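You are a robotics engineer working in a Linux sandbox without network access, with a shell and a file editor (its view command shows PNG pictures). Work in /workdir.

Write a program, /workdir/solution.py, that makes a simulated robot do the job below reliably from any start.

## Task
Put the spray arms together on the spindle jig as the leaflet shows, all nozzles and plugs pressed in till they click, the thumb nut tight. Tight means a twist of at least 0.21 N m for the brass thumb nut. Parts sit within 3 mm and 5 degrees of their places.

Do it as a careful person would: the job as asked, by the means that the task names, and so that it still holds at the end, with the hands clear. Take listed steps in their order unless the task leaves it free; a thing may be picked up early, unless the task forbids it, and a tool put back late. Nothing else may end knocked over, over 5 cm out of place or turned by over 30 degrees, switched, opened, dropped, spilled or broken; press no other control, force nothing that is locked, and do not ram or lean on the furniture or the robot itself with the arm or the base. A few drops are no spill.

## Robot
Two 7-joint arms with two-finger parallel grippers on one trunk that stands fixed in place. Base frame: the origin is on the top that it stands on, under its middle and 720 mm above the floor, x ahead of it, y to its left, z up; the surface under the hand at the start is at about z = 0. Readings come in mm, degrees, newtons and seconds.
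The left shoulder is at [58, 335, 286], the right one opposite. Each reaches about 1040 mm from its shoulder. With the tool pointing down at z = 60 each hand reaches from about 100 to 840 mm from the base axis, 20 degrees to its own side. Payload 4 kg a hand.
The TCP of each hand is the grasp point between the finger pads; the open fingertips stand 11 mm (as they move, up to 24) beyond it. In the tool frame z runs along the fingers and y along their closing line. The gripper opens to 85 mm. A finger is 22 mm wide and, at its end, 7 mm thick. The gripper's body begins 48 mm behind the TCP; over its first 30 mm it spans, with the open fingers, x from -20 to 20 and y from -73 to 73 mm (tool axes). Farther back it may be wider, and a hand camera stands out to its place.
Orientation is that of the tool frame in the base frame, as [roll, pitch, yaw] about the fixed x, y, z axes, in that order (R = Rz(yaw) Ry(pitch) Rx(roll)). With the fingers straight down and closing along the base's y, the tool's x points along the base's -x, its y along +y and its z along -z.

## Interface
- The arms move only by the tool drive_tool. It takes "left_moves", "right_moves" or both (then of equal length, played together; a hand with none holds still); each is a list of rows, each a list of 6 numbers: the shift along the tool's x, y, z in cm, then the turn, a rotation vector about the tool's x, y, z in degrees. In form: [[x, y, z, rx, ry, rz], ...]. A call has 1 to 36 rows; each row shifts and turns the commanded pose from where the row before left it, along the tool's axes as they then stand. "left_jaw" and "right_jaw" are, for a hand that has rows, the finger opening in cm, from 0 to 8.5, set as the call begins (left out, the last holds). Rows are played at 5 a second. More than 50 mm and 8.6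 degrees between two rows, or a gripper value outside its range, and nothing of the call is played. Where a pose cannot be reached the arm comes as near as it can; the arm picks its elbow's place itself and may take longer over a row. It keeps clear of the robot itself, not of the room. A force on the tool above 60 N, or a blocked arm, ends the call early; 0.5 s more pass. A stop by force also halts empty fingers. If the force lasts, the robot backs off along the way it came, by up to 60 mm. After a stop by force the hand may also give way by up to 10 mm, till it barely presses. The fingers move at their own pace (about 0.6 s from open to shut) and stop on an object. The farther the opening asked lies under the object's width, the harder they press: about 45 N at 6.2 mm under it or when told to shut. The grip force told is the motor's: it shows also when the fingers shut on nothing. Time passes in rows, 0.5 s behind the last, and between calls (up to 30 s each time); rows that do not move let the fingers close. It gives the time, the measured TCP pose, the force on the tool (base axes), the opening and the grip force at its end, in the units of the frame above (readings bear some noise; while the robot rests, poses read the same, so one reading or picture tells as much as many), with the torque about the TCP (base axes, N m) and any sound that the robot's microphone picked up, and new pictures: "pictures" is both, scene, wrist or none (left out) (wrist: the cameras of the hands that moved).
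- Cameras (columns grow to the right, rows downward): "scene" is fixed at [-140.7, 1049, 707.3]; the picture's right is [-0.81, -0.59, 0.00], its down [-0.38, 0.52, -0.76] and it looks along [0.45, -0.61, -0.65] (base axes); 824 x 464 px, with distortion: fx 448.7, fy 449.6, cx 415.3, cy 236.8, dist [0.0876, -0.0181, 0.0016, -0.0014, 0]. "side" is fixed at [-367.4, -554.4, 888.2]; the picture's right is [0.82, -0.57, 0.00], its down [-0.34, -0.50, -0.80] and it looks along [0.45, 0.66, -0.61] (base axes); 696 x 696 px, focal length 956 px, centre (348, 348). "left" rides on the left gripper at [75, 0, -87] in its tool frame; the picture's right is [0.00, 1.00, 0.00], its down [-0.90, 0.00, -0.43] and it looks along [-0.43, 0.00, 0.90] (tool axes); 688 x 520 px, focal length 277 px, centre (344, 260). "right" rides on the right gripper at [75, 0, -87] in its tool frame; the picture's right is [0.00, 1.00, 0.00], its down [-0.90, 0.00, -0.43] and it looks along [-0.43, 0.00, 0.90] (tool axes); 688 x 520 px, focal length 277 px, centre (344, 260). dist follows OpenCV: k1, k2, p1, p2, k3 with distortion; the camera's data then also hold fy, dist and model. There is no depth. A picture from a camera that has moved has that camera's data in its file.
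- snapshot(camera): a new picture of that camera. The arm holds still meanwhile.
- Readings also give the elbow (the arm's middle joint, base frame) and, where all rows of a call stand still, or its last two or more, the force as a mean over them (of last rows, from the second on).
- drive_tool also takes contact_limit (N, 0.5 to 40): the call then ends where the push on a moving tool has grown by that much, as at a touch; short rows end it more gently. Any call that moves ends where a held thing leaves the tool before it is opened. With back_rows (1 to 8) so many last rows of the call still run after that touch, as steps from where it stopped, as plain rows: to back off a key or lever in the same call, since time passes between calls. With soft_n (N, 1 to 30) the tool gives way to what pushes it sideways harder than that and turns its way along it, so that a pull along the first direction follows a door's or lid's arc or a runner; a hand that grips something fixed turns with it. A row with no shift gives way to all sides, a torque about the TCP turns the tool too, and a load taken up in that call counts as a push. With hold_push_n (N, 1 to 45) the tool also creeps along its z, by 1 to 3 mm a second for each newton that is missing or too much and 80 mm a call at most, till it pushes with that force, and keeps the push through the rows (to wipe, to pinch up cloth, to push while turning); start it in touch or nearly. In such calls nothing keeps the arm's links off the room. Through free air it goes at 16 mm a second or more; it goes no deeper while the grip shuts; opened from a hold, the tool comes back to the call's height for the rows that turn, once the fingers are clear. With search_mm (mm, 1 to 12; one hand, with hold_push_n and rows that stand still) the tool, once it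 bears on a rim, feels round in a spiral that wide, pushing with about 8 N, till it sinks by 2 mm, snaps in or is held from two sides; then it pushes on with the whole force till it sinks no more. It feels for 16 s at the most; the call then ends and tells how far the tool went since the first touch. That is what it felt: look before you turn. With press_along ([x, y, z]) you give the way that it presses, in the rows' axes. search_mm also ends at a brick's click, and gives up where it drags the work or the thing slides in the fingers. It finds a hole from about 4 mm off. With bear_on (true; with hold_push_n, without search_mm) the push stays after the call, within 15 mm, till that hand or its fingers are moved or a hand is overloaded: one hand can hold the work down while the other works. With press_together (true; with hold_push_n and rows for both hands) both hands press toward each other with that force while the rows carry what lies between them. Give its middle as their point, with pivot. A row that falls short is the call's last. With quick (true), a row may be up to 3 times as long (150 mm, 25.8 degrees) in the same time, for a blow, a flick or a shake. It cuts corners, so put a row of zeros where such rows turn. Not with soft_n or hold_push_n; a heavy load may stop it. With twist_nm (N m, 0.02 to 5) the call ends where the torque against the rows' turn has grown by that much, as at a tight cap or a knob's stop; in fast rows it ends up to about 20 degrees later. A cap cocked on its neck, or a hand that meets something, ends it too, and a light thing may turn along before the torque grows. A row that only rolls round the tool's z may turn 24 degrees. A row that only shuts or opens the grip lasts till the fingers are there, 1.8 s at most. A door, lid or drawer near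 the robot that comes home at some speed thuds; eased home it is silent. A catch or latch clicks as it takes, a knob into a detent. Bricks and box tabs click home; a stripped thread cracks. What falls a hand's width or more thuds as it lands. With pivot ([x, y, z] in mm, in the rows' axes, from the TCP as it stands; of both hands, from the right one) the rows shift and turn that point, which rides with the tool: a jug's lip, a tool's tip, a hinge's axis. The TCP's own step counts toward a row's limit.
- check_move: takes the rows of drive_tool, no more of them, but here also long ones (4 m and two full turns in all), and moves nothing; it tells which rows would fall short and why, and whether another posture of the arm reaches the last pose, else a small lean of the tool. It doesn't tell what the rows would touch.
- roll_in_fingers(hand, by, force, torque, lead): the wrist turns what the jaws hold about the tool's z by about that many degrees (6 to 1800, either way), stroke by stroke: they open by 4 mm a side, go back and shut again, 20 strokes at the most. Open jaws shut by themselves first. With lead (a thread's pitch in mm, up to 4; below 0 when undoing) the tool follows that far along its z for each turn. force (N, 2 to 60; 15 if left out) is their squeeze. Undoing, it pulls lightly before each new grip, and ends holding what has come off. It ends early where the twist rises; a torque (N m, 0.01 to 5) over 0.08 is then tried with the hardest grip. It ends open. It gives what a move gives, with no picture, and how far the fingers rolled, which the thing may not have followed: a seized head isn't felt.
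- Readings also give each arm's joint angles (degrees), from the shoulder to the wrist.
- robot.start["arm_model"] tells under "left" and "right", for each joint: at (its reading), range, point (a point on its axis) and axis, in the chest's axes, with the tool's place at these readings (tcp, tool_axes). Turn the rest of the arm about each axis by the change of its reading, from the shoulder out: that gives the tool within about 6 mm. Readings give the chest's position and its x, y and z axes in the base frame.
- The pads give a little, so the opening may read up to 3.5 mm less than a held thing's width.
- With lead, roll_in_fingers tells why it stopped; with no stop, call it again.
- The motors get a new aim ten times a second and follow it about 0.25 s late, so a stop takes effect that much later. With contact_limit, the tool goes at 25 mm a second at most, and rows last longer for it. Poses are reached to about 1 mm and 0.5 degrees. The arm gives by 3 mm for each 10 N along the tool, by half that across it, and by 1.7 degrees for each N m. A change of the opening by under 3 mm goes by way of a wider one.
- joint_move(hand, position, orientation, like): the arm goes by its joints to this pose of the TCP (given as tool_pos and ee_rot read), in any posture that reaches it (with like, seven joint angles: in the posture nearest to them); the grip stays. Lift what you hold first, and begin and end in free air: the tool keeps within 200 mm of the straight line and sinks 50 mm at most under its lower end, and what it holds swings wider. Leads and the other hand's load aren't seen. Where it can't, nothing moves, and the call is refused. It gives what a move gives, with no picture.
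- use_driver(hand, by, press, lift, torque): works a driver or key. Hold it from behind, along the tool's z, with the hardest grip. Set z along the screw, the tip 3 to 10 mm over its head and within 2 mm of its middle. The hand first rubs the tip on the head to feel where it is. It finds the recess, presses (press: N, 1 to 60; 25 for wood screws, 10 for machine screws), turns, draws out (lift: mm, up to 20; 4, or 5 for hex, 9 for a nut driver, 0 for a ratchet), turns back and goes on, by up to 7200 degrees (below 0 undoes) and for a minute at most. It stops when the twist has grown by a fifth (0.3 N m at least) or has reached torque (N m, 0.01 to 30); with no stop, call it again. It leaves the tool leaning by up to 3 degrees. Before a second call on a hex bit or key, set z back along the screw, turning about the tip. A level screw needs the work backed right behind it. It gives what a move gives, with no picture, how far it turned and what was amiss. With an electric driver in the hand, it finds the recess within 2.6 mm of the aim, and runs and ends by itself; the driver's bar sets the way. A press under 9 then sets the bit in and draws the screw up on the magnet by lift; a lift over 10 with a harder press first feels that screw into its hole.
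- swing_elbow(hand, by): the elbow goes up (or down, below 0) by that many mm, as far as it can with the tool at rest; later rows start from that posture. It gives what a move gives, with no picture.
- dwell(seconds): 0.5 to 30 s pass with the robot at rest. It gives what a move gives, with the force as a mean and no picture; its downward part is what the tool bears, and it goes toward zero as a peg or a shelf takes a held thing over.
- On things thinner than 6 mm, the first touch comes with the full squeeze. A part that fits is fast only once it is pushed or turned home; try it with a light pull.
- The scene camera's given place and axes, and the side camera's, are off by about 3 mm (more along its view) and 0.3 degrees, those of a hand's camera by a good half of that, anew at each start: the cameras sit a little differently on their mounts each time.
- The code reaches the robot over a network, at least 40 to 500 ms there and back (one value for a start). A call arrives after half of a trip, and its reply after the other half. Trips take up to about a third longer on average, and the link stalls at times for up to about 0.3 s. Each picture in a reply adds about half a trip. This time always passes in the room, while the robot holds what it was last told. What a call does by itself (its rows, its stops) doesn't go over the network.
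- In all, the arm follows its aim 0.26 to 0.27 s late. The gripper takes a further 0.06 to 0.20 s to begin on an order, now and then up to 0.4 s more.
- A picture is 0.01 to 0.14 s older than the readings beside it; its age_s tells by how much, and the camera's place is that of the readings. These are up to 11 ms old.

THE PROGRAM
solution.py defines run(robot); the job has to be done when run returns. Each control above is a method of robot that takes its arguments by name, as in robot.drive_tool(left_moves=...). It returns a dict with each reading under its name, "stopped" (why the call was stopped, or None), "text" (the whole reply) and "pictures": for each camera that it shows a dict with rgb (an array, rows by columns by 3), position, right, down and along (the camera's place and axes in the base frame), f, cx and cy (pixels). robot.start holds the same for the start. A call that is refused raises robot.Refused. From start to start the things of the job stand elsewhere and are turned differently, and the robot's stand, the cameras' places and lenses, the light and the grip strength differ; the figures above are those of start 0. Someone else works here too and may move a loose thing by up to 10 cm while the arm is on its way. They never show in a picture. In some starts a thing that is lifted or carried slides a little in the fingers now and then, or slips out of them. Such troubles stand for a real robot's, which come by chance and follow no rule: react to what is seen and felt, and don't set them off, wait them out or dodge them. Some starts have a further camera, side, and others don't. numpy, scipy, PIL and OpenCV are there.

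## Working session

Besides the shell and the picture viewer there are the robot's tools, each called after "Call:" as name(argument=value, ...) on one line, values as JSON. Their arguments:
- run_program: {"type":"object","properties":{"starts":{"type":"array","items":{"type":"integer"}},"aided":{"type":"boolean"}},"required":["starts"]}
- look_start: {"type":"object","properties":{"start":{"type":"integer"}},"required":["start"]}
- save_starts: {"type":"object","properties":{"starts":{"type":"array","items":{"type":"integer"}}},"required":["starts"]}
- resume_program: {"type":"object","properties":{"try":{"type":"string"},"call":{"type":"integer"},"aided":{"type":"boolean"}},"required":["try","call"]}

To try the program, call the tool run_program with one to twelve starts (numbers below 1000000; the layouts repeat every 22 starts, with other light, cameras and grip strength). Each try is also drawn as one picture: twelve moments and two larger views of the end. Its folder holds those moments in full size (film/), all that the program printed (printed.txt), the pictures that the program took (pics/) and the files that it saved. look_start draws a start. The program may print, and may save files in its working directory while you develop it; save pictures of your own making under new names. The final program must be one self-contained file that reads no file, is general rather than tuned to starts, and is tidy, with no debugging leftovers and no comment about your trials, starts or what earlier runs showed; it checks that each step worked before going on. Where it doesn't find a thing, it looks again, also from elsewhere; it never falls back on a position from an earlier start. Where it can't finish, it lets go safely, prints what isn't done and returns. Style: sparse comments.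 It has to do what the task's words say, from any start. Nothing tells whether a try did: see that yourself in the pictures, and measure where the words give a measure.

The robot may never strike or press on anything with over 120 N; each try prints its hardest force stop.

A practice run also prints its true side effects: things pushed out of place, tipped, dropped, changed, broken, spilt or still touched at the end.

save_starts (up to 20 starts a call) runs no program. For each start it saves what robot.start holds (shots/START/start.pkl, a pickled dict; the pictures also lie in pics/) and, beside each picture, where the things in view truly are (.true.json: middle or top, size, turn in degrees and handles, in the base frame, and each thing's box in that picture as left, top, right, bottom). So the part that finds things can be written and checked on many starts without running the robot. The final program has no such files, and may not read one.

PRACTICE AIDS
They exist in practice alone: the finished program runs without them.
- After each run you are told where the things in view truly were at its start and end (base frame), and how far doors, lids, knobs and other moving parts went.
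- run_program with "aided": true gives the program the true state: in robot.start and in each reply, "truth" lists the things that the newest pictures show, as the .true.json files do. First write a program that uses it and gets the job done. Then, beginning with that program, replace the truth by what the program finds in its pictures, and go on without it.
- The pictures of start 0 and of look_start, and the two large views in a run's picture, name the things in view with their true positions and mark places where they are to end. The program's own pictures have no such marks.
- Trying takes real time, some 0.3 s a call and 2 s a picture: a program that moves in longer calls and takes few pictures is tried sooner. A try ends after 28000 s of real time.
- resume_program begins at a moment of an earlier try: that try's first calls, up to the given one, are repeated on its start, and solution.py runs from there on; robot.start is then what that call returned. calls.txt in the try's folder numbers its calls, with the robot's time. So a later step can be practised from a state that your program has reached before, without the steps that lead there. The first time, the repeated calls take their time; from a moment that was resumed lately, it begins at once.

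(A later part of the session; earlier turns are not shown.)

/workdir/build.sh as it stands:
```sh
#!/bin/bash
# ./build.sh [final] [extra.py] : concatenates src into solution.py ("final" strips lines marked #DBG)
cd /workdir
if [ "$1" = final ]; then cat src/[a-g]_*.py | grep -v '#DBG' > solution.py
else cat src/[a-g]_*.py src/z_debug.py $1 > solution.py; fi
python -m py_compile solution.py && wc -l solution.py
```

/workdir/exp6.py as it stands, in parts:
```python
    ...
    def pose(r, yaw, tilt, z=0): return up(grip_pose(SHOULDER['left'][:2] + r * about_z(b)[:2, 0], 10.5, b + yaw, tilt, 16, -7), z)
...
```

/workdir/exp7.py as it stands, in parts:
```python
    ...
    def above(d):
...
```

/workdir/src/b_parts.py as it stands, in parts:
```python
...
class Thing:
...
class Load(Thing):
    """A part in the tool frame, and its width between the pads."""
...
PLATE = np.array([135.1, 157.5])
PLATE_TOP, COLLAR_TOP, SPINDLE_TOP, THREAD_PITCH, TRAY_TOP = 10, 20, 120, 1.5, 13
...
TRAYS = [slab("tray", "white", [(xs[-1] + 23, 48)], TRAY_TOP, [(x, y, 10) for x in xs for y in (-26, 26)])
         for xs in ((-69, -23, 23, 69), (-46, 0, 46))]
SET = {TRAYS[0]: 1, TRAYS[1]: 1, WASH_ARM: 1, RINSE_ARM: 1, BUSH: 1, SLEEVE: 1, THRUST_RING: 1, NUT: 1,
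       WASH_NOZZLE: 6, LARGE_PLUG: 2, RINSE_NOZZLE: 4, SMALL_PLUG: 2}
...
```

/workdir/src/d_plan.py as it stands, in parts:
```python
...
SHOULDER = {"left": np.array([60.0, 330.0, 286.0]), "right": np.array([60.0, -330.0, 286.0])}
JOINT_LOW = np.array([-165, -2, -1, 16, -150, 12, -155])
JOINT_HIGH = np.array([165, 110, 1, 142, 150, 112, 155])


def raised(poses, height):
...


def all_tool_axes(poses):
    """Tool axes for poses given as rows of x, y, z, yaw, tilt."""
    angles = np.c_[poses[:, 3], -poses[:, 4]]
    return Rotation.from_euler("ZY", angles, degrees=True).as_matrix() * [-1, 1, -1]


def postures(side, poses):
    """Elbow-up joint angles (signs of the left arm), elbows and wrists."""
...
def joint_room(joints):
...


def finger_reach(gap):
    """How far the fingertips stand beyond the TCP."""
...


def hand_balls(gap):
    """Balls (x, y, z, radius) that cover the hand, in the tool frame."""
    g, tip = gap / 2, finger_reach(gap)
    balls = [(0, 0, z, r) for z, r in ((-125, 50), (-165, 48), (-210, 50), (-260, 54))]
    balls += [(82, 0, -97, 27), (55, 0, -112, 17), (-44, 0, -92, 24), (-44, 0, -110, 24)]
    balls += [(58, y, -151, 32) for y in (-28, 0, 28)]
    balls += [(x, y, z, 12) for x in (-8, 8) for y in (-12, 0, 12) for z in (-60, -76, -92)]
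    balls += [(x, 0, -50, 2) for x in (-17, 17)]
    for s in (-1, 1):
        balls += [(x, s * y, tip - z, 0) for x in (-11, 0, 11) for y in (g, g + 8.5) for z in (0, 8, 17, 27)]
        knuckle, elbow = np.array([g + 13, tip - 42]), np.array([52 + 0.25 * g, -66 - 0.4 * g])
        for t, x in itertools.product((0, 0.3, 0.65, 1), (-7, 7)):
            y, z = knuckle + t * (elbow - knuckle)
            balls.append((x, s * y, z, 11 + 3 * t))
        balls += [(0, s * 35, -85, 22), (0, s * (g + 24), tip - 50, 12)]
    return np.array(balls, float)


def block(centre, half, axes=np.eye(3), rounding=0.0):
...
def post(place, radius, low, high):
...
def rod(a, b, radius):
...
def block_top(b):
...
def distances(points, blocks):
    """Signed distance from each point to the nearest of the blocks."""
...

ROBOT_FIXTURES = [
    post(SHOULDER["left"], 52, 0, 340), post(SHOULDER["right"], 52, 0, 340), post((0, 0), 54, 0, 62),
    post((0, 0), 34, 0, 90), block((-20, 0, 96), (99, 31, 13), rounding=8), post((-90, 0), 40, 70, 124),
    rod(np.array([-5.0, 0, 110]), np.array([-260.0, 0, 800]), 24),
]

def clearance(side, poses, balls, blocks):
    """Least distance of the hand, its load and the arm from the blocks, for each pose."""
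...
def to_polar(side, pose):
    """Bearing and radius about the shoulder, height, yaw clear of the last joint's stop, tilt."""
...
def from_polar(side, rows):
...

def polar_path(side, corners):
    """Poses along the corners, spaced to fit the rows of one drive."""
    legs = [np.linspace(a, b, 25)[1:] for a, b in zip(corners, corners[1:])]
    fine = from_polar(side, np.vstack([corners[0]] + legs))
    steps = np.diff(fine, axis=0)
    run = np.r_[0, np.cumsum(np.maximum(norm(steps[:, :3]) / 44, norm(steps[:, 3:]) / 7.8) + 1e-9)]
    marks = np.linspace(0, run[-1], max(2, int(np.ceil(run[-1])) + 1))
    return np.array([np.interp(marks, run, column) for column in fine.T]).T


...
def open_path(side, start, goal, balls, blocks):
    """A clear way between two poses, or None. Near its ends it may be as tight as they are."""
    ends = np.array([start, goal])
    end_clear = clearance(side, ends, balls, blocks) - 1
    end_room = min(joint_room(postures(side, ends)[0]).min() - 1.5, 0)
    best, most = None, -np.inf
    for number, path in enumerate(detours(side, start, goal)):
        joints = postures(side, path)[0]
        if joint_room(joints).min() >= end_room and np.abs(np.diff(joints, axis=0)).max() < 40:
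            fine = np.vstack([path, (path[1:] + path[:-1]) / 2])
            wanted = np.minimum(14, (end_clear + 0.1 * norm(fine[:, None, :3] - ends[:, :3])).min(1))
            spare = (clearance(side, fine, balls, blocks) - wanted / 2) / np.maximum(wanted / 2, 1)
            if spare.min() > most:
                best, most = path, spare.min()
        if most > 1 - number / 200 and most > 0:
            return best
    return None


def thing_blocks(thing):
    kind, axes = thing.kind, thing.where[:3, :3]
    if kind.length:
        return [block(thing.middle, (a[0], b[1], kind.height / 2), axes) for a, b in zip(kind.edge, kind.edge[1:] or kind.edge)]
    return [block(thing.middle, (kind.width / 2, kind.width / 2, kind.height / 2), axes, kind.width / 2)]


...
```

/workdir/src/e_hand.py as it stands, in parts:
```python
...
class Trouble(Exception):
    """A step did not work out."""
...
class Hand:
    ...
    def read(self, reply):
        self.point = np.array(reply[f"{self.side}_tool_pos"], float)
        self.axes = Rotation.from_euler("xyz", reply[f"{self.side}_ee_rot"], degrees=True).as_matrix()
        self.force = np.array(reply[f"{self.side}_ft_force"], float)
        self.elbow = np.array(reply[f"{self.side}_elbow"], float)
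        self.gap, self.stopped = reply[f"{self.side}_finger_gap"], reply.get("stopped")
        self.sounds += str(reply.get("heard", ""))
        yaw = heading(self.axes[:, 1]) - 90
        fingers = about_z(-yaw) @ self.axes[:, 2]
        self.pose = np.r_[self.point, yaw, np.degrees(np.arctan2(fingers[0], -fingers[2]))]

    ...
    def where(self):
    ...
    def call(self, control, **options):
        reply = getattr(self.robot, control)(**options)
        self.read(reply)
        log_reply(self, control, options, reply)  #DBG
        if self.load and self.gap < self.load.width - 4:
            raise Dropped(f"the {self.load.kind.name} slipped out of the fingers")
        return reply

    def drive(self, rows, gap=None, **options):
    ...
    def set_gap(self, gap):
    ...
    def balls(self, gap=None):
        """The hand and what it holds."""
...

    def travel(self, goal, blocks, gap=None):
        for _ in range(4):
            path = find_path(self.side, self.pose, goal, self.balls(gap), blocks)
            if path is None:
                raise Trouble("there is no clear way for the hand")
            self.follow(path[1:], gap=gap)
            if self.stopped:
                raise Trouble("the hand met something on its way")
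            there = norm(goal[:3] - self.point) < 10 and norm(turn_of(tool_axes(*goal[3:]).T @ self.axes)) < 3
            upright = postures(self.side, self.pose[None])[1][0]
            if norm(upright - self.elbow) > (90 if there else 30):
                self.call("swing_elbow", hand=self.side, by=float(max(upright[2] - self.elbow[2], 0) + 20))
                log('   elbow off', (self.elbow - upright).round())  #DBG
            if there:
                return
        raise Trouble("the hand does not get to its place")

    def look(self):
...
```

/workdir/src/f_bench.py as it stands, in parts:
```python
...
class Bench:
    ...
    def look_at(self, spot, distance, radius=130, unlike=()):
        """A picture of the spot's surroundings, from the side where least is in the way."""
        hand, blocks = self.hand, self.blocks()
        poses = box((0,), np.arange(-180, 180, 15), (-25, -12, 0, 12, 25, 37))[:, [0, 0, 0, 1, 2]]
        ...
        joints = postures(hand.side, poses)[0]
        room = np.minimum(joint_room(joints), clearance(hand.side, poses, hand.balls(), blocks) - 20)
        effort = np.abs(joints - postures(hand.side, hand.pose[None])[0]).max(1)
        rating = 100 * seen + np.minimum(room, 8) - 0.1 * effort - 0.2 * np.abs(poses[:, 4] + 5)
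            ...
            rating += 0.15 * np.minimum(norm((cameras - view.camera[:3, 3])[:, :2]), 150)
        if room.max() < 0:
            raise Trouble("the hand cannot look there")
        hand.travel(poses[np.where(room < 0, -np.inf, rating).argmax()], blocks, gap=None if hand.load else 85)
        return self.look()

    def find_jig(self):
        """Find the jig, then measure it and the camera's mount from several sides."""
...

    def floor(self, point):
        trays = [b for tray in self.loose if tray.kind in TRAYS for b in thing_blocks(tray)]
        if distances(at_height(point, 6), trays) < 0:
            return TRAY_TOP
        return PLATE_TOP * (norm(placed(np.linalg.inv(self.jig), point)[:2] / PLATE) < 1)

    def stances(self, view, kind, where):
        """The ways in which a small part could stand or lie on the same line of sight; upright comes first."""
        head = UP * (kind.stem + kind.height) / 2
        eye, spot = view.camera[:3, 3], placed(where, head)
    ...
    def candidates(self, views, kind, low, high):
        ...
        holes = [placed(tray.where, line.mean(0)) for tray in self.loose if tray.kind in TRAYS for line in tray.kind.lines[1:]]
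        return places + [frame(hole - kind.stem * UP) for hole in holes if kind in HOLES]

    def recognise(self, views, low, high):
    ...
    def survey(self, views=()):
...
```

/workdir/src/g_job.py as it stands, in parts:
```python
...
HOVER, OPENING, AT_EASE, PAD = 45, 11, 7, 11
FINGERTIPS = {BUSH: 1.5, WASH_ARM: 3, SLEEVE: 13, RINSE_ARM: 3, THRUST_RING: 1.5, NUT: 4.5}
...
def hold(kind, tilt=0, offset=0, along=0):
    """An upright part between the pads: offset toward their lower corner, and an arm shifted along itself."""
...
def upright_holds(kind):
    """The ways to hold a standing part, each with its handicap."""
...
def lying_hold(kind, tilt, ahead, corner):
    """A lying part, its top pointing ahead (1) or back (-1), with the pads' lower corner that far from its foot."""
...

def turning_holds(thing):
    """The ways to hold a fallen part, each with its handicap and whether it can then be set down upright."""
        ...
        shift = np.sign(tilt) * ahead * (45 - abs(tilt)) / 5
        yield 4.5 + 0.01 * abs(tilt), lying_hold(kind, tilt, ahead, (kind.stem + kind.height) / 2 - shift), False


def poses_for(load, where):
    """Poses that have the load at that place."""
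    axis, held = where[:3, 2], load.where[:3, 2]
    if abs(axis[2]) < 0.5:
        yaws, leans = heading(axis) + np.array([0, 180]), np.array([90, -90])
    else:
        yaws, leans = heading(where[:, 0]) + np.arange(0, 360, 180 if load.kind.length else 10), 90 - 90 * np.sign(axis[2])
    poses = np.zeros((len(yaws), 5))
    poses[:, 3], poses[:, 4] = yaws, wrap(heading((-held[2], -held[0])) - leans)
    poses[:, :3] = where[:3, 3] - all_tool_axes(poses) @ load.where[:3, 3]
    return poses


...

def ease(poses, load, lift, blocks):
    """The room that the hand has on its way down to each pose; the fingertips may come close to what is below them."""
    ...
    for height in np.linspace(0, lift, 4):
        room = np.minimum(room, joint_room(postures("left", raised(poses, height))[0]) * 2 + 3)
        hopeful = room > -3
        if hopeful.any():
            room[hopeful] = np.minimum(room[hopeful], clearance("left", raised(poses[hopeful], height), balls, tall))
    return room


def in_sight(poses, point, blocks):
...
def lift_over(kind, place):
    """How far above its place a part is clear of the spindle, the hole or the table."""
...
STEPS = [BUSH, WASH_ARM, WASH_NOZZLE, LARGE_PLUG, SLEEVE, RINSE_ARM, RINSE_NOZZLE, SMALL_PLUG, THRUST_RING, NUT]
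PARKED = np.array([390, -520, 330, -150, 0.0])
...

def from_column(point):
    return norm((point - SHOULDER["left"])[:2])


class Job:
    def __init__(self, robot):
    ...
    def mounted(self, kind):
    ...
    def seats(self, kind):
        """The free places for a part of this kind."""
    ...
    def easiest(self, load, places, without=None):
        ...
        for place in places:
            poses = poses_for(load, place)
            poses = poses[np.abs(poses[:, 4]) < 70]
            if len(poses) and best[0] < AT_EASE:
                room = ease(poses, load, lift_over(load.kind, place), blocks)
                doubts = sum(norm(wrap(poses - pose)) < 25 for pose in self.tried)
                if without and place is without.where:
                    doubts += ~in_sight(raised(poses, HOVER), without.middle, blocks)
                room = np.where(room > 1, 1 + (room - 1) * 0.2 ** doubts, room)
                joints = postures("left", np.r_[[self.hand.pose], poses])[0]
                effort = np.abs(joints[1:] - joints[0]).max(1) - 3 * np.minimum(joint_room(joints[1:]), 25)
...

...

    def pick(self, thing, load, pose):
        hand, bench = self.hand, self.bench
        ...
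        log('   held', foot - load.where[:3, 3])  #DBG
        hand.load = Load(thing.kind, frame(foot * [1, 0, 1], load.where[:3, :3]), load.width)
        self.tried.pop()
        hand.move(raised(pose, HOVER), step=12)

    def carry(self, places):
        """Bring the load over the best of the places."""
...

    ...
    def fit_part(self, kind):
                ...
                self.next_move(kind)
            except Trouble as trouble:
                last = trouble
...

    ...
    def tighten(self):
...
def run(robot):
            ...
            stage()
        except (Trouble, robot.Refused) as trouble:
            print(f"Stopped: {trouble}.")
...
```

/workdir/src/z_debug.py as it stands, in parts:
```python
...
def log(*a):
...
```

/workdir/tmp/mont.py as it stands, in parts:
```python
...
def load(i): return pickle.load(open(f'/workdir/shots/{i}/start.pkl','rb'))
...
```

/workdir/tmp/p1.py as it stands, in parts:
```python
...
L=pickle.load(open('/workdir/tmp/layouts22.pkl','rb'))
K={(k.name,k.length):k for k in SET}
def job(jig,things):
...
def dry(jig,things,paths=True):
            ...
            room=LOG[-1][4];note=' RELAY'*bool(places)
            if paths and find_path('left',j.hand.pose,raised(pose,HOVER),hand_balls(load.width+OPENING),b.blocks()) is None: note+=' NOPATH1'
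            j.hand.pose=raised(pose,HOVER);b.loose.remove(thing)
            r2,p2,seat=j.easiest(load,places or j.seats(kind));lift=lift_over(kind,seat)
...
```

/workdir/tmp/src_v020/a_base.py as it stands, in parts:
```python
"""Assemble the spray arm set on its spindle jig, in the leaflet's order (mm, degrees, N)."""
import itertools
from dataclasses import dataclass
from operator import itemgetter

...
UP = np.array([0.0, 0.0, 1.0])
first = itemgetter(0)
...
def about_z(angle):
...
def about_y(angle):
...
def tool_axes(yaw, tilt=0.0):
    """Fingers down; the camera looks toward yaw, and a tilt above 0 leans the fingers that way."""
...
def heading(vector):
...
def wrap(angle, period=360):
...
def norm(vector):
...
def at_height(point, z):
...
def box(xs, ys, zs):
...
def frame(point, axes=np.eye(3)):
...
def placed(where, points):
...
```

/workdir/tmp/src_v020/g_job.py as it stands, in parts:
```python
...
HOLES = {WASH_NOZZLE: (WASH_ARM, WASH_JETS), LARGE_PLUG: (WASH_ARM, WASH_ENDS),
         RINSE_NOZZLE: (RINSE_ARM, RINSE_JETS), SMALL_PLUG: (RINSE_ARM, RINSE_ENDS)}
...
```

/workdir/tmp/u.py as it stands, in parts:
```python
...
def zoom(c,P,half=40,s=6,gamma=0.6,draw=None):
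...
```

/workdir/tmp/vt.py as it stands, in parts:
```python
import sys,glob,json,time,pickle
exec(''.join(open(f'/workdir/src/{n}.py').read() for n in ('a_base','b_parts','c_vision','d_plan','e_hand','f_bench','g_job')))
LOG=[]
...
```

```bash
cd /workdir; cp -r src tmp/src_v022; python - <<'E'
import re
def sub(f,a,b,n=1):
    s=open(f).read(); assert s.count(a)>=1,(f,a); assert n==0 or s.count(a)==n,(f,a,s.count(a)); open(f,'w').write(s.replace(a,b))
d='src/d_plan.py'
sub(d,'''JOINT_HIGH = np.array([165, 110, 1, 142, 150, 112, 155])
''','''JOINT_HIGH = np.array([165, 110, 1, 142, 150, 112, 155])
LEAST_LEAN = 12  # with the upper arm more upright than this, a swing lets the elbow wander
''')
sub(d,'''def all_tool_axes(poses):''','''def from_column(points):
    return norm(points[..., :2] - SHOULDER["left"][:2])


def backed(poses, height):
    """Raised, and next to the arm's column also drawn back along the fingers."""
    yaw, tilt = np.radians(poses[..., 3:]).T
    back = -height * np.sin(tilt) * np.clip((140 - from_column(poses)) / 30, 0, 1)
    return raised(poses, height) + np.transpose([np.cos(yaw), np.sin(yaw), 0 * yaw, 0 * yaw, 0 * yaw] * back)


def all_tool_axes(poses):''')
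sub(d,'''np.transpose([np.cos(yaw), np.sin(yaw), 0 * yaw, 0 * yaw, 0 * yaw] * back)''','''np.transpose([back * np.cos(yaw), back * np.sin(yaw)]) @ np.eye(2, 5)''')
sub(d,'''        knuckle, elbow = np.array([g + 13, tip - 42]), np.array([52 + 0.25 * g, -66 - 0.4 * g])
        for t, x in itertools.product((0, 0.3, 0.65, 1), (-7, 7)):
            y, z = knuckle + t * (elbow - knuckle)
            balls.append((x, s * y, z, 11 + 3 * t))
        balls += [(0, s * 35, -85, 22), (0, s * (g + 24), tip - 50, 12)]
''','''        knuckle, link, elbow = np.array([(g + 13, tip - 42), (g + 24, tip - 50), (52 + 0.25 * g, -66 - 0.4 * g)])
        for t, x in itertools.product((0, 0.3, 0.65, 1), (-7, 7)):
            y, z = knuckle + t * (elbow - knuckle)
            balls.append((x, s * y, z, 11 + 3 * t))
        balls += [(0, s * y, z, 12) for y, z in np.linspace(link, elbow, 4)[:3]] + [(0, s * 35, -85, 22)]
''')
sub(d,'''ROBOT_FIXTURES = [
    post(SHOULDER["left"], 52, 0, 340), post(SHOULDER["right"], 52, 0, 340), post((0, 0), 54, 0, 62),
    post((0, 0), 34, 0, 90), block((-20, 0, 96), (99, 31, 13), rounding=8), post((-90, 0), 40, 70, 124),
    rod(np.array([-5.0, 0, 110]), np.array([-260.0, 0, 800]), 24),
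]''','''# The arms' columns, the zone that the arm keeps free round the left one, and the camera pole.
ROBOT_FIXTURES = [
    post(SHOULDER["left"], 50, 0, 340), post(SHOULDER["right"], 52, 0, 340),
    post((63.6, 335), 50, 17, 340), post((63.6, 335), 53, 25, 340), post((63.6, 335), 55.5, 34, 340),
    post((0, 0), 54, 0, 62), post((0, 0), 34, 0, 90), block((-20, 0, 96), (99, 31, 13), rounding=8),
    post((-90, 0), 40, 70, 124), rod(np.array([-5.0, 0, 110]), np.array([-260.0, 0, 800]), 24),
]''')
sub(d,'''    end_clear = clearance(side, ends, balls, blocks) - 1
    end_room = min(joint_room(postures(side, ends)[0]).min() - 1.5, 0)
''','''    end_clear, end_joints = clearance(side, ends, balls, blocks) - 1, postures(side, ends)[0]
    end_room = min(joint_room(end_joints).min() - 1.5, 0)
''')
sub(d,'''        if joint_room(joints).min() >= end_room and np.abs(np.diff(joints, axis=0)).max() < 40:
''','''        lean = (end_joints[:, 1] + 0.3 * np.abs(joints[:, :1] - end_joints[:, 0])).min(1).clip(max=LEAST_LEAN) - 4
        if joint_room(joints).min() >= end_room and np.abs(np.diff(joints, axis=0)).max() < 40 and all(joints[:, 1] > lean):
''')

e='src/e_hand.py'
sub(e,'''        self.elbow = np.array(reply[f"{self.side}_elbow"], float)
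''','''        self.elbow = np.array(reply[f"{self.side}_elbow"], float)
        self.joints = np.array(reply[f"{self.side}_joint angles"], float)
''')
sub(e,'''        reply = getattr(self.robot, control)(**options)
''','''        try:
            reply = getattr(self.robot, control)(**options)
        except self.robot.Refused as refusal:
            raise Trouble(f"the robot refused a move ({refusal})") from refusal
''')
sub(e,'''            upright = postures(self.side, self.pose[None])[1][0]
            if norm(upright - self.elbow) > (90 if there else 30):
                self.call("swing_elbow", hand=self.side, by=float(max(upright[2] - self.elbow[2], 0) + 20))
                log('   elbow off', (self.elbow - upright).round())  #DBG
            if there:
''','''            if self.side == "left":
                self.right_elbow(90 if there else 30, blocks)
            if there:
''')
sub(e,'''    def travel(self, goal, blocks, gap=None):''','''    def raise_elbow(self, tolerance, blocks):
        """Bring a stray elbow back over the line from shoulder to wrist, where the planning expects it."""
        (joints,), (elbow,), _ = postures(self.side, self.pose[None])
        if abs(self.joints[2]) > 45 and clearance(self.side, self.pose[None], self.balls(), blocks)[0] > 30:
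            angles = Rotation.from_matrix(self.axes).as_euler("xyz", degrees=True)
            place = {"position": self.point.tolist(), "orientation": angles.tolist()}
            for left in range(int(abs(self.joints[2]) / 30), 0, -1):
                self.call("joint_move", hand=self.side, like=(self.joints + (joints - self.joints) / left).tolist(), **place)
            log('   elbow mended', (self.elbow - elbow).round())  #DBG
        elif abs(self.joints[2]) < 85 and norm(elbow - self.elbow) > tolerance:
            self.call("swing_elbow", hand=self.side, by=float(max(elbow[2] - self.elbow[2], 0) + 20))
            log('   elbow off', (self.elbow - elbow).round())  #DBG

    def travel(self, goal, blocks, gap=None):''')
sub(e,'right_elbow(90','raise_elbow(90')

f='src/f_bench.py'
sub(f,'''        room = np.minimum(joint_room(joints), clearance(hand.side, poses, hand.balls(), blocks) - 20)
''','''        room = np.min([joint_room(joints), joints[:, 1] - LEAST_LEAN, clearance("left", poses, hand.balls(), blocks) - 20], 0)
''')
sub(f,'''        if room.max() < 0:
            raise Trouble("the hand cannot look there")
        hand.travel(poses[np.where(room < 0, -np.inf, rating).argmax()], blocks, gap=None if hand.load else 85)
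        return self.look()
''','''        rating[room < 0] = -np.inf
        for _ in range(3):
            if rating.max() > -np.inf:
                best = poses[rating.argmax()]
                rating[np.abs(wrap(poses[:, 3] - best[3])) < 40] -= 1000
                with suppress(Trouble):
                    hand.travel(best, blocks, gap=85)
                    break
        return self.look()
''')
sub('src/a_base.py','''import itertools
''','''import itertools
from contextlib import suppress
''')
sub(f,'''    def floor(self, point):
        trays = [b for tray in self.loose if tray.kind in TRAYS for b in thing_blocks(tray)]
        if distances(at_height(point, 6), trays) < 0:
            return TRAY_TOP
        return PLATE_TOP * (norm(placed(np.linalg.inv(self.jig), point)[:2] / PLATE) < 1)

    def stances(self, view, kind, where):
        """The ways in which a small part could stand or lie on the same line of sight; upright comes first."""
''','''    def slabs(self):
        return [thing for thing in self.loose + self.mounted if thing.kind.length]

    def floor(self, point):
        """The height of what would bear a small part at this point."""
        tops = [thing.where[2, 3] + thing.kind.height for thing in self.slabs()
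                if thing.where[2, 3] < point[2] and distances(at_height(point, thing.middle[2]), thing_blocks(thing)) < 0]
        return max(tops, default=PLATE_TOP * (norm(placed(np.linalg.inv(self.jig), point)[:2] / PLATE) < 1))

    def stances(self, view, kind, where):
        """The ways in which a small part could stand or lie on the same line of sight; upright comes first."""
''')
sub(f,'''        return places + [frame(hole - kind.stem * UP) for hole in holes if kind in HOLES]
''','''        places += [frame(hole - kind.stem * UP) for hole in holes if kind in HOLES]
        return places + [frame(spot) for arm in self.mounted if arm.kind.length
                         for spot in placed(arm.where, box(np.arange(-0.5, 0.5, 0.02) * arm.kind.length, (-5, 5), (arm.kind.height,)))]
''')

g='src/g_job.py'
sub(g,'''def turning_holds(thing):''','''def endwise_hold(kind, tilt, side):
    """A lying part between its two ends, its top to the left (1) or right (-1)."""
    axes, part = tool_axes(0, tilt).T, about_z(90 * side) @ about_y(90)
    tip = [PAD * np.sign(tilt), 0, finger_reach(kind.height)]
    middle = [np.sign(tilt) * (45 - abs(tilt)) / 5, 0, kind.width / 2 - 1.5]
    return Load(kind, frame(tip + axes @ (middle - kind.height / 2 * part[:, 2]), axes @ part), kind.height)


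def turning_holds(thing):''')
sub(g,'''        yield 4.5 + 0.01 * abs(tilt), lying_hold(kind, tilt, ahead, (kind.stem + kind.height) / 2 - shift), False
''','''        yield 4.5 + 0.01 * abs(tilt), lying_hold(kind, tilt, ahead, (kind.stem + kind.height) / 2 - shift), False
        yield 5.5 + 0.01 * abs(tilt), endwise_hold(kind, tilt, ahead), False
''')
sub(g,'''    axis, held = where[:3, 2], load.where[:3, 2]
    if abs(axis[2]) < 0.5:
        yaws, leans = heading(axis) + np.array([0, 180]), np.array([90, -90])
    else:
        yaws, leans = heading(where[:, 0]) + np.arange(0, 360, 180 if load.kind.length else 10), 90 - 90 * np.sign(axis[2])
    poses = np.zeros((len(yaws), 5))
    poses[:, 3], poses[:, 4] = yaws, wrap(heading((-held[2], -held[0])) - leans)
    poses[:, :3] = where[:3, 3] - all_tool_axes(poses) @ load.where[:3, 3]
    return poses
''','''    spins = range(0, 360, 180 if load.kind.length or abs(where[2, 2]) < 0.5 else 10)
    axes = np.array([where[:3, :3] @ about_z(spin) @ load.where[:3, :3].T for spin in spins])
    axes = axes[(np.abs(axes[:, 2, 1]) < 0.1) & (axes[:, 2, 2] < -0.35)]
    yaws, tilts = heading(axes[:, :, 1].T) - 90, heading((-axes[:, 2, 2], -axes[:, 2, 0]))
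    return np.c_[where[:3, 3] - axes @ load.where[:3, 3], yaws, tilts]
''')
sub(g,'''def ease(poses, load, lift, blocks):''','''def ease(poses, load, above, lift, blocks):''')
sub(g,'''joint_room(postures("left", raised(poses, height))[0])''','''joint_room(postures("left", above(poses, height))[0])''')
sub(g,'''clearance("left", raised(poses[hopeful], height), balls, tall)''','''clearance("left", above(poses[hopeful], height), balls, tall)''')
sub(g,'''def from_column(point):
    return norm((point - SHOULDER["left"])[:2])


''','')
sub(g,'''            poses = poses_for(load, place)
            poses = poses[np.abs(poses[:, 4]) < 70]
            if len(poses) and best[0] < AT_EASE:
                room = ease(poses, load, lift_over(load.kind, place), blocks)
                doubts = sum(norm(wrap(poses - pose)) < 25 for pose in self.tried)
                if without and place is without.where:
                    doubts += ~in_sight(raised(poses, HOVER), without.middle, blocks)
''','''            poses = poses_for(load, place)
            if len(poses) and best[0] < AT_EASE:
                doubts = sum(norm(wrap(poses - pose)) < 25 for pose in self.tried)
                if without and place is without.where:
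                    room = ease(poses, load, backed, HOVER, blocks)
                    doubts += ~in_sight(backed(poses, HOVER), without.middle, blocks)
                else:
                    room = ease(poses, load, raised, lift_over(load.kind, place), blocks)
''')
s=open(g).read()
a,b=s.index('    def pick('),s.index('    def carry(')
s=s[:a]+s[a:b].replace('raised(','backed(').replace('''        hand.load = Load(thing.kind, frame(foot * [1, 0, 1], load.where[:3, :3]), load.width)
''','''        hand.load = Load(thing.kind, frame((foot[0], load.where[1, 3], foot[2]), load.where[:3, :3]), load.width)
''')+s[b:]
s=s.replace("except (Trouble, robot.Refused) as trouble","except Trouble as trouble")
open(g,'w').write(s)
E
sed -i "s/find_path('left',j.hand.pose,raised(pose,HOVER)/find_path('left',j.hand.pose,backed(pose,HOVER)/; s/j.hand.pose=raised(pose,HOVER)/j.hand.pose=backed(pose,HOVER)/" tmp/p1.py
./build.sh; cd tmp; (timeout 560 python p1.py 0 > a.txt 2>&1 & timeout 560 python p1.py 1 > b.txt 2>&1; wait); cat a.txt b.txt
```

```text
1398 solution.py
0 7 
2 7 
4 6 
6 7 
8 12 
10 7 
12 7 
14 6 
16 7 !!small end plug [139. 355.  11.]
18 8 
20 14 rinseno[23. 82.] t46 r3.4
1 7 
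3 6 
5 9 
7 11 !!wash nozzle [107. 382.  12.]
9 17 
11 6 
13 8 
15 7 
17 5 
19 6 
21 27 smallen[-26. 137.] t20 r7.0 NOPATH1
```

```bash
cd /workdir; sed -i 's/post((63.6, 335), 50, 17, 340), post((63.6, 335), 53, 25, 340), post((63.6, 335), 55.5, 34, 340),/post((63.6, 335), 50, 17, 115), post((63.6, 335), 53, 25, 115), post((63.6, 335), 55.5, 34, 115),/' src/d_plan.py; cat > tmp/p5.py <<'E'
from p1 import *
def why(s,xy,mounted):
    jig,ts=L[s];j,b=job(jig,[Thing(K[n,l],w) for n,l,w in ts])
    t=min(b.loose,key=lambda t:norm(t.middle[:2]-xy))
    for kind in STEPS[:STEPS.index(t.kind)][:mounted]:
        for _ in range(SET[kind]):
            b.mounted.append(Thing(kind,j.seats(kind)[0]))
        b.loose=[x for x in b.loose if x.kind is not kind]
    blocks=b.blocks(t);res=[]
    for h,load in upright_holds(t.kind):
        poses=poses_for(load,t.where);room=ease(poses,load,backed,HOVER,blocks)
        res+=[(r,p,load) for r,p in zip(room,poses)]
    for r,p,load in sorted(res,key=first)[::-1][:5]:
        balls=hand_balls(load.width+OPENING);out=[]
        for h in (0,15,30,45):
            q=backed(p,h);pts=q[:3]+balls[:,:3]@tool_axes(*q[3:]).T
            bl=[x for x in blocks if block_top(x)>11]
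            ds=np.array([distances(pts,[x])-balls[:,3] for x in bl]);f,k=np.unravel_index(ds.argmin(),ds.shape)
            out.append((ds.min(),h,bl[f][:4],balls[k]))
        print(round(r,1),p,min(out,key=first))
why(7,(107,382),9);print();why(16,(139,355),9);print();why(16,(139,355),4);print();why(13,(138,345),9)
E
cd tmp; python p5.py
```

```text
-0.6 [ 113.5   390.7    36.62 -129.64   40.  ] (np.float64(-0.5757779195200214), 0, array([ 63.6, 335. ,  70. ,  53. ]), array([-11.  , -13.5 ,  23.65,   0.  ]))
-0.6 [ 114.84  389.37   36.62 -139.64   40.  ] (np.float64(-0.5757779339388946), 0, array([ 63.6, 335. ,  70. ,  53. ]), array([-11.  ,  13.5 ,  23.65,   0.  ]))
-0.7 [ 111.94  391.77   36.62 -119.64   40.  ] (np.float64(-0.5757779039054824), 0, array([ 63.6, 335. ,  70. ,  53. ]), array([-11.  , -13.5 ,  23.65,   0.  ]))
-1.5 [ 114.53  391.94   35.73 -129.64   46.  ] (np.float64(-0.23734934691416498), 0, array([ 63.6, 335. ,  70. ,  53. ]), array([-11.  , -13.5 ,  23.65,   0.  ]))
-1.8 [ 116.07  390.42   35.73 -139.64   46.  ] (np.float64(-1.5146126797512167), 0, array([ 63.6, 335. ,  70. ,  53. ]), array([-11.  ,  13.5 ,  23.65,   0.  ]))

-1.2 [140.27 365.37  35.57 -99.29  40.  ] (np.float64(-1.2237720419576164), 0, array([ 63.6, 335. ,  74.5,  55.5]), array([ -7.  , -27.5 , -18.51,  11.  ]))
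-1.3 [140.53 366.96  34.69 -99.29  46.  ] (np.float64(-1.2877024324824475), 0, array([ 63.6, 335. ,  70. ,  53. ]), array([-11.  , -23.  ,  23.49,   0.  ]))
-1.3 [140.08 364.21  34.69 -99.29  46.  ] (np.float64(-1.2877024367540528), 0, array([ 63.6, 335. ,  70. ,  53. ]), array([-11.  , -23.  ,  23.49,   0.  ]))
-1.3 [ 146.61  345.34   34.69 -229.29   46.  ] (np.float64(-1.287702440734094), 0, array([ 63.6, 335. ,  70. ,  53. ]), array([-11.  ,  23.  ,  23.49,   0.  ]))
-2.7 [ 145.27  358.74   36.42 -149.29   30.  ] (np.float64(0.1408667430435031), 0, array([344.9 , 370.27,  85.5 , 134.  ]), array([  0.,  35., -85.,  22.]))

2.4 [ 148.7   351.17   35.57 -199.29   40.  ] (np.float64(2.3702341974259773), 0, array([ 63.6, 335. ,  70. ,  53. ]), array([-11.  ,  23.  ,  23.49,   0.  ]))
1.8 [ 144.37  359.76   35.57 -139.29   40.  ] (np.float64(1.82445661058415), 15, array([241.9 , 370.02,  44.  ,   6.  ]), array([  7.  ,  55.62, -71.8 ,  14.  ]))
0.9 [ 145.35  363.07   35.57 -129.29   40.  ] (np.float64(0.8771934151007947), 0, array([241.9 , 370.02,  44.  ,   6.  ]), array([  7.  ,  55.62, -71.8 ,  14.  ]))
0.3 [ 142.09  364.9    35.57 -109.29   40.  ] (np.float64(0.34894531892659586), 0, array([ 63.6, 335. ,  70. ,  53. ]), array([-11.  , -23.  ,  23.49,   0.  ]))
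0.3 [ 143.8   364.13   35.57 -119.29   40.  ] (np.float64(0.34894531083343594), 0, array([ 63.6, 335. ,  70. ,  53. ]), array([-11.  , -23.  ,  23.49,   0.  ]))

7.0 [ 149.82  346.86   35.73 -168.62   46.  ] (np.float64(8.824629524035746), 15, array([242.49, 269.94,  44.  ,   6.  ]), array([  7.  ,  55.38, -71.4 ,  14.  ]))
7.0 [ 148.23  346.54   36.62 -168.62   40.  ] (np.float64(9.152701330320333), 0, array([ 63.6, 335. ,  70. ,  53. ]), array([-11.  , -13.5 ,  23.65,   0.  ]))
7.0 [ 148.44  344.67   36.62 -178.62   40.  ] (np.float64(8.703393427919579), 0, array([ 63.6, 335. ,  70. ,  53. ]), array([-11.  ,  13.5 ,  23.65,   0.  ]))
6.8 [ 149.2   348.94   35.73 -158.62   46.  ] (np.float64(7.262312657001878), 0, array([ 63.6, 335. ,  70. ,  53. ]), array([-11.  , -22.  ,  23.65,   0.  ]))
6.2 [ 147.7   348.35   36.62 -158.62   40.  ] (np.float64(6.674808577081187), 0, array([ 63.6, 335. ,  70. ,  53. ]), array([-11.  , -22.  ,  23.65,   0.  ]))
```

```bash
cd /workdir; cat > tmp/ed.py <<'E'
def sub(f,a,b,n=1):
    f='/workdir/src/'+{'a':'a_base','b':'b_parts','c':'c_vision','d':'d_plan','e':'e_hand','f':'f_bench','g':'g_job','z':'z_debug'}[f]+'.py'
    s=open(f).read(); assert s.count(a)>=1,(f,a); assert n==0 or s.count(a)==n,(f,a,s.count(a)); open(f,'w').write(s.replace(a,b))
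E
cd tmp; python - <<'E'
from ed import sub
sub('g','''def hold(kind, tilt=0, offset=0, along=0):''','''def hold(kind, tilt=0, offset=0, along=0, fingertips=None):''')
sub('g','''    height = FINGERTIPS.get(kind, kind.stem + 2) + (PAD''','''    height = (fingertips or FINGERTIPS.get(kind, kind.stem + 2)) + (PAD''')
sub('g','''def lying_hold(''','''def low_holds(kind):
    """Holds with the very ends of the fingers, to fetch a standing part from a corner."""
    for tilt in () if kind.length else (20, 30, 40, 46, -30, -40, -50, -60):
        offset = PAD - ((kind.stem + kind.height) / 2 - 5) / abs(np.sin(np.radians(tilt)))
        yield 0.04 * abs(tilt), hold(kind, tilt, np.clip(offset, -5, 6), fingertips=1.5)


def lying_hold(''')
sub('g','''        return [(handicap + detour, load, stops) for detour, stops in ((0, None), (5, places[True]))
                for handicap, load in upright_holds(thing.kind)]
''','''        direct = list(upright_holds(thing.kind))
        return ([(handicap, load, None) for handicap, load in direct]
                + [(handicap + 4.5, load, places[True]) for handicap, load in direct + list(low_holds(thing.kind))])
''')
E
(timeout 560 python p1.py 0 > a.txt 2>&1 & timeout 560 python p1.py 1 > b.txt 2>&1; wait); cat a.txt b.txt; cat p4.py
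```

```text
0 6 
2 6 
4 6 
6 6 
8 10 
10 7 
12 7 
14 7 
16 6 smallen[139. 355.] t46 r3.1 RELAY
18 9 
20 16 rinseno[23. 82.] t46 r3.4
1 6 
3 5 
5 7 
7 8 washnoz[107. 382.] t40 r6.5 RELAY
9 16 
11 6 
13 8 
15 6 
17 5 
19 6 
21 28 smallen[-26. 137.] t20 r7.0 NOPATH1
from p1 import *
P=np.array([(*(w[:2,3]),*(placed(np.linalg.inv(jig),w[:3,3])[:2])) for jig,ts in L.values() for n,l,w in ts if not l])
if sys.argv[1]=='0':
    print('min r column',np.sort(norm(P[:,:2]-[60,330]))[:6],'pole',np.sort(norm(P[:,:2]))[:6],'right',np.sort(norm(P[:,:2]-[60,-330]))[:4],'jigrel',P[:,2:].min(0),P[:,2:].max(0))
jig,ts=L[(1,0)[int(sys.argv[1])]]
j,b=job(jig,[])
b.mounted=[Thing(BUSH,jig@frame((0,0,20))),Thing(WASH_ARM,jig@frame((0,0,32),about_z(90))),Thing(SLEEVE,jig@frame((0,0,50))),Thing(RINSE_ARM,jig@frame((0,0,78)))]
kind=(SMALL_PLUG,NUT)[int(sys.argv[1])]
print(kind.name,jig[:2,3])
for x in range(660,-70,-40):
    row=''
    for y in range(820,-200,-30):
        t=Thing(kind,frame((x,y,0)));b.loose=[]
        if distances(t.middle+UP*4,[q for q in b.blocks() if block_top(q)>1])<kind.width/2+3: row+=' ';continue
        b.loose=[t];LOG.clear()
        try:
            r=j.plan([t]);row+='R' if r[3] else '.' if LOG[-1][4]>6 else str(int(LOG[-1][4]))
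        except Trouble: row+='#'
    print(f'{x:4d}',row,flush=True)
```

```bash
cd /workdir/tmp; cat > p6.py <<'E'
from p1 import *
import p1
jig,ts=L[21]
orig=find_path
def fp(side,start,goal,balls,blocks):
    t=time.time();p=orig(side,start,goal,balls,blocks)
    if p is None or time.time()-t>1:
        print(p is None,round(time.time()-t,1),start,goal,postures(side,np.array([start,goal]))[0],clearance(side,np.array([start,goal]),balls,blocks),to_polar(side,start),to_polar(side,goal))
    return p
p1.find_path=fp
print(dry(jig,[Thing(K[n,l],w) for n,l,w in ts]))
E
python p6.py
```

```text
False 1.6 [ 247.69  318.09  156.51 -199.98   30.  ] [ 20.05 135.12  81.56  20.1   20.  ] [[ 11.    21.37   0.   122.34   4.89  66.07   5.8 ]
 [121.07  23.94   0.   137.65  21.31  36.15  19.61]] [23.11 11.99] [ -3.63 188.06 156.51 -16.34  30.  ] [-101.58  198.93   81.56  -58.31   20.  ]
False 5.2 [ 20.05 135.12  81.56  20.1   20.  ] [ 349.11  318.31  145.56 -219.98   20.  ] [[121.07  23.94   0.   137.65  21.31  36.15  19.61]
 [ 12.15  23.78   0.   114.53  10.63  59.97  21.02]] [11.99 11.5 ] [-101.58  198.93   81.56  -58.31   20.  ] [ -2.32 289.35 145.56 -37.66  20.  ]
True 9.3 [ 181.43  314.62  155.57 -219.98   40.  ] [-27.48 136.6   81.46  19.91  20.  ] [[ 27.6   23.26   0.   129.7    8.63  66.62   6.09]
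 [129.18  25.66   0.   133.12  15.98  39.66  16.93]] [23.18 14.27] [ -7.22 122.4  155.57 -32.76  40.  ] [-114.34  212.26   81.46  -45.76   20.  ]
False 4.7 [-27.48 136.6   81.46  19.91  20.  ] [ 417.44  318.98  145.46 -199.98   20.  ] [[129.18  25.66   0.   133.12  15.98  39.66  16.93]
 [  5.9   31.95   0.    99.19   5.13  68.38  11.37]] [14.27 11.5 ] [-114.34  212.26   81.46  -45.76   20.  ] [ -1.77 357.61 145.46 -18.21  20.  ]
['smallen[-26. 137.] t20 r7.0 NOPATH1']
```

```bash
cd /workdir/tmp; python - <<'E'
s=open('/workdir/src/d_plan.py').read()
a,b=s.index('def polar_path('),s.index('def thing_blocks(')
new='''def polar_path(side, corners, pace=1.0):
    """Poses along the corners, spaced to fit the rows of one drive."""
    legs = [np.linspace(a, b, 25)[1:] for a, b in zip(corners, corners[1:])]
    fine = from_polar(side, np.vstack([corners[0]] + legs))
    steps = np.diff(fine, axis=0) / pace
    run = np.r_[0, np.cumsum(np.maximum(norm(steps[:, :3]) / 44, norm(steps[:, 3:]) / 7.8) + 1e-9)]
    marks = np.linspace(0, run[-1], max(2, int(np.ceil(run[-1])) + 1))
    return np.array([np.interp(marks, run, column) for column in fine.T]).T


def plain_ways(side, a, b):
    """Ways round the shoulder, straight or by a higher and wider arc, the shortest first."""
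    def via(row, other, height, radius, share):
        corner = row + share * (other - row)
        corner[1:3] = radius or row[1], max(row[2], height)
        return corner

    options = [[a, b]]
    for choice in itertools.product((110, 150, 190, 240, 320), (None, 420, 320), (0, 0.2)):
        early, late = via(a, b, *choice), via(b, a, *choice)
        options += [[a, early, late, b], [a, early, b], [a, late, b]]
    return sorted((polar_path(side, corners) for corners in options), key=len)


def winding_way(side, a, b, spare):
    """Grow a tree of clear legs from each end till the two meet, then leave out the needless corners."""
    scale, chance = np.array([4, 1, 1, 1.5, 3]), np.random.default_rng(0)

    def advance(row, aim):
        leg = np.linspace(row, aim, int(norm((aim - row) * scale) / 12) + 2)
        clear = int(np.cumprod(spare(from_polar(side, leg[1:])) > 0).sum())
        return aim if clear == len(leg) - 1 else leg[int(0.7 * clear)]

    def grow(tree, aim):
        branch = tree[norm((np.array([branch[-1] for branch in tree]) - aim) * scale).argmin()]
        tree.append(branch + [advance(branch[-1], aim)])
        return tree[-1][-1]

    trees = [[[a]], [[b]]]
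    for number in range(1500):
        own, other = trees[number % 2], trees[1 - number % 2]
        aim = own[chance.integers(len(own))][-1] + chance.normal((0, 15, 20, 0, 0), chance.choice((20, 60, 150))) / scale
        tip = grow(own, aim)
        if grow(other, tip) is tip:
            corners, kept = trees[0][-1] + trees[1][-1][::-1], [a]
            while corners:
                k = next((k for k in range(len(corners) - 1, 0, -1) if advance(kept[-1], corners[k]) is corners[k]), 0)
                kept, corners = kept + [corners[k]], corners[k + 1:]
            return np.vstack([from_polar(side, a[None])] + [polar_path(side, leg, 0.45)[1:] for leg in zip(kept, kept[1:])])
    return None


def find_path(side, start, goal, balls, blocks):
    """A clear way between two poses, or None. Near its ends it may be as tight as they are."""
    ends = np.array([start, goal])
    end_clear, end_joints = clearance(side, ends, balls, blocks) - 1, postures(side, ends)[0]
    end_room = min(joint_room(end_joints).min() - 1.5, 0)

    def spare(poses):
        joints = postures(side, poses)[0]
        lean = (end_joints[:, 1] + 0.3 * np.abs(joints[:, :1] - end_joints[:, 0])).min(1).clip(max=LEAST_LEAN) - 4
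        smooth = np.abs(np.diff(joints, axis=0, prepend=joints[:1])).max(1) < 20
        wanted = np.minimum(14, (end_clear + 0.1 * norm(poses[:, None, :3] - ends[:, :3])).min(1))
        least = np.minimum(wanted / 2, wanted)
        share = (clearance(side, poses, balls, blocks) - least) / np.maximum(least, 1)
        return np.where((joint_room(joints) >= end_room) & (joints[:, 1] > lean) & smooth, share, -1)

    a, b = to_polar(side, start), to_polar(side, goal)
    best, most = None, 0.4
    for number, path in enumerate(plain_ways(side, a, b)):
        margin = spare(ndimage.zoom(path, (2 - 1 / len(path), 1), order=1)).min()
        if margin > most:
            best, most = path, margin
        if most > 1 - number / 200:
            break
    return winding_way(side, a, b, spare) if best is None else best


'''
open('/workdir/src/d_plan.py','w').write(s[:a]+new+s[b:])
E
cat > p6.py <<'E'
from p1 import *
import p1
orig=find_path
import vt
W=vt.winding_way
def ww(*a):
    t=time.time();p=W(*a);print('   winding',None if p is None else len(p),round(time.time()-t,1),a[1].round(),a[2].round(),flush=True);return p
vt.winding_way=ww
for s in sorted(L)[int(sys.argv[1])::2]:
    jig,ts=L[s];t0=time.time()
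    print(s,dry(jig,[Thing(K[n,l],w) for n,l,w in ts]),round(time.time()-t0),flush=True)
E
(timeout 560 python p6.py 0 > a.txt 2>&1 & timeout 560 python p6.py 1 > b.txt 2>&1; wait); cat a.txt b.txt
```

```text
0 [] 8
2 [] 6
4 [] 5
   winding 53 0.4 [-26. 317. 111. -64.   0.] [ 21. 542.  83.  40.  20.]
6 [] 7
   winding 59 0.5 [ -2. 236. 161.   3.  10.] [-106.  245.   81.  -94.   40.]
   winding 56 0.3 [-106.  245.   81.  -94.   40.] [ -6. 156. 145. -44.  40.]
8 [] 10
10 [] 9
12 [] 8
14 [] 6
16 ['smallen[139. 355.] t46 r3.1 RELAY'] 7
   winding 52 1.2 [-15. 243. 113. -45.  10.] [ 25. 573.  82.  75.  40.]
18 [] 12
   winding 68 0.2 [ 30. 182. 156. -29.  40.] [-101.  247.   80. -109.   46.]
   winding 59 0.4 [-101.  247.   80. -109.   46.] [ 24. 215. 144. -34.  46.]
20 ['rinseno[23. 82.] t46 r3.4'] 11
1 [] 7
3 [] 5
5 [] 7
   winding 50 0.2 [ 16. 296. 111.  44.   0.] [ 18. 627.  81.  94.  46.]
   winding 122 1.5 [ 18. 627.  81.  94.  46.] [-36. 358. 101. -34.  46.]
7 ['washnoz[107. 382.] t40 r6.5 RELAY'] 10
   winding 55 0.2 [-14. 243. 160.  14.   0.] [-115.  194.   82.  -36.   20.]
   winding 48 0.3 [-115.  194.   82.  -36.   20.] [-22. 164. 146. -38.  20.]
   winding 31 0.1 [-28. 132. 156.  -3.  20.] [-36. 580.  70. -16.   0.]
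9 [] 11
11 [] 6
13 [] 7
15 [] 7
17 [] 6
19 [] 7
   winding 55 0.1 [ -4. 188. 157. -16.  30.] [-102.  199.   82.  -58.   20.]
   winding 49 0.4 [-102.  199.   82.  -58.   20.] [ -2. 289. 146. -38.  20.]
   winding 56 0.2 [ -7. 122. 156. -33.  40.] [-114.  212.   81.  -46.   20.]
   winding 72 3.1 [-114.  212.   81.  -46.   20.] [ -2. 358. 145. -18.  20.]
21 [] 16
```

```bash
cd /workdir/tmp; python - <<'E'
from ed import sub
sub('d','''def winding_way(side, a, b, spare):''','''def winding_way(side, a, b, spare, least):''')
sub('d','''spare(from_polar(side, leg[1:])) > 0).sum())''','''spare(from_polar(side, leg[1:])) > least).sum())''')
sub('d','''    return winding_way(side, a, b, spare) if best is None else best
''','''    for least in (0.8, 0):
        if best is None:
            best = winding_way(side, a, b, spare, least)
    return best
''')
sub('d','''    for number in range(1500):''','''    for number in range(1000):''')
E
(timeout 560 python p6.py 0 > a.txt 2>&1 & timeout 560 python p6.py 1 > b.txt 2>&1; wait); cat a.txt b.txt | grep wind
cat > x_drop.py <<'E'

DROP_KINDS = dict.fromkeys(STEPS, 1.0)
MOST = 2
plain_follow, plain_carry, plain_look = Hand.follow, Job.carry, Hand.look
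def follow(self, poses, **options):
    share = getattr(self, 'drop_at', None)
    if share is None or not self.load:
        return plain_follow(self, poses, **options)
    self.drop_at = None
    k = max(1, int(share * len(poses)))
    if share < 1: k = max(1, k - 2)
    plain_follow(self, poses[:k], **options)
    width = self.load.width
    log('FORCED DROP', self.load.kind.name, round(share, 2), self.pose)
    self.watch = self.load.kind.name
    plain_follow(self, poses[k:k + 3] if k < len(poses) else poses[-1:], gap=width + 4)
    self.set_gap(width - 12)
    self.watch = None
def carry(self, places):
    rng = self.__dict__.setdefault('rng', np.random.default_rng(int(abs(self.hand.point).sum() * 10)))
    kind = self.hand.load.kind
    if rng.random() < DROP_KINDS.get(kind, 0):
        DROP_KINDS[kind] *= 0.5 if kind in HOLES else 0.1
        self.hand.drop_at = rng.choice([rng.uniform(0, 1), rng.uniform(0, 1), rng.uniform(0.7, 1), 1])
    return plain_carry(self, places)
def look(self):
    view = plain_look(self)
    if getattr(self, 'watch', None):
        seen = [(t['centre'], t.get('tilt')) for t in self.truth or [] if t['name'] == self.watch and (t.get('tilt') or 0) > 3 or t['name'] == self.watch and norm(np.array(t['centre'])[:2] - self.point[:2]) < 200 and self.watch not in ('wash nozzle',)]
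        if seen and seen != getattr(self, 'seen', None): log('   TRUTH', self.watch, seen)
        self.seen = seen
    return view
Hand.follow, Job.carry, Hand.look = follow, carry, look
def assemble(self):
    bench = self.bench
    self.other.travel(PARKED, bench.blocks() + self.hand.blocks())
    bench.parked = self.other.blocks()
    bench.survey(bench.find_jig())
    for kind in STEPS:
        for _ in range(min(SET[kind], MOST)):
            try:
                self.fit_part(kind)
            except Trouble as trouble:
                log('GAVE UP', kind.name, trouble); print('GAVE UP', kind.name)
                if kind not in HOLES: raise
                break
    self.tighten()
Job.assemble = assemble
E
cd ..; ./build.sh tmp/x_drop.py
```

```text
   winding 63 0.4 [-26. 317. 111. -64.   0.] [ 21. 542.  83.  40.  20.]
   winding 60 0.4 [ -2. 236. 161.   3.  10.] [-106.  245.   81.  -94.   40.]
   winding 56 0.5 [-106.  245.   81.  -94.   40.] [ -6. 156. 145. -44.  40.]
   winding 61 0.8 [-15. 243. 113. -45.  10.] [ 25. 573.  82.  75.  40.]
   winding 63 1.6 [ 30. 182. 156. -29.  40.] [-101.  247.   80. -109.   46.]
   winding 62 0.8 [-101.  247.   80. -109.   46.] [ 24. 215. 144. -34.  46.]
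   winding 55 0.2 [ 16. 296. 111.  44.   0.] [ 18. 627.  81.  94.  46.]
   winding 71 1.2 [ 18. 627.  81.  94.  46.] [-36. 358. 101. -34.  46.]
   winding 66 0.4 [-14. 243. 160.  14.   0.] [-115.  194.   82.  -36.   20.]
   winding 53 1.4 [-115.  194.   82.  -36.   20.] [-22. 164. 146. -38.  20.]
   winding 31 0.1 [-28. 132. 156.  -3.  20.] [-36. 580.  70. -16.   0.]
   winding 49 0.4 [ -4. 188. 157. -16.  30.] [-102.  199.   82.  -58.   20.]
   winding 57 0.6 [-102.  199.   82.  -58.   20.] [ -2. 289. 146. -38.  20.]
   winding 56 0.3 [ -7. 122. 156. -33.  40.] [-114.  212.   81.  -46.   20.]
   winding 99 1.6 [-114.  212.   81.  -46.   20.] [ -2. 358. 145. -18.  20.]
1463 solution.py
```

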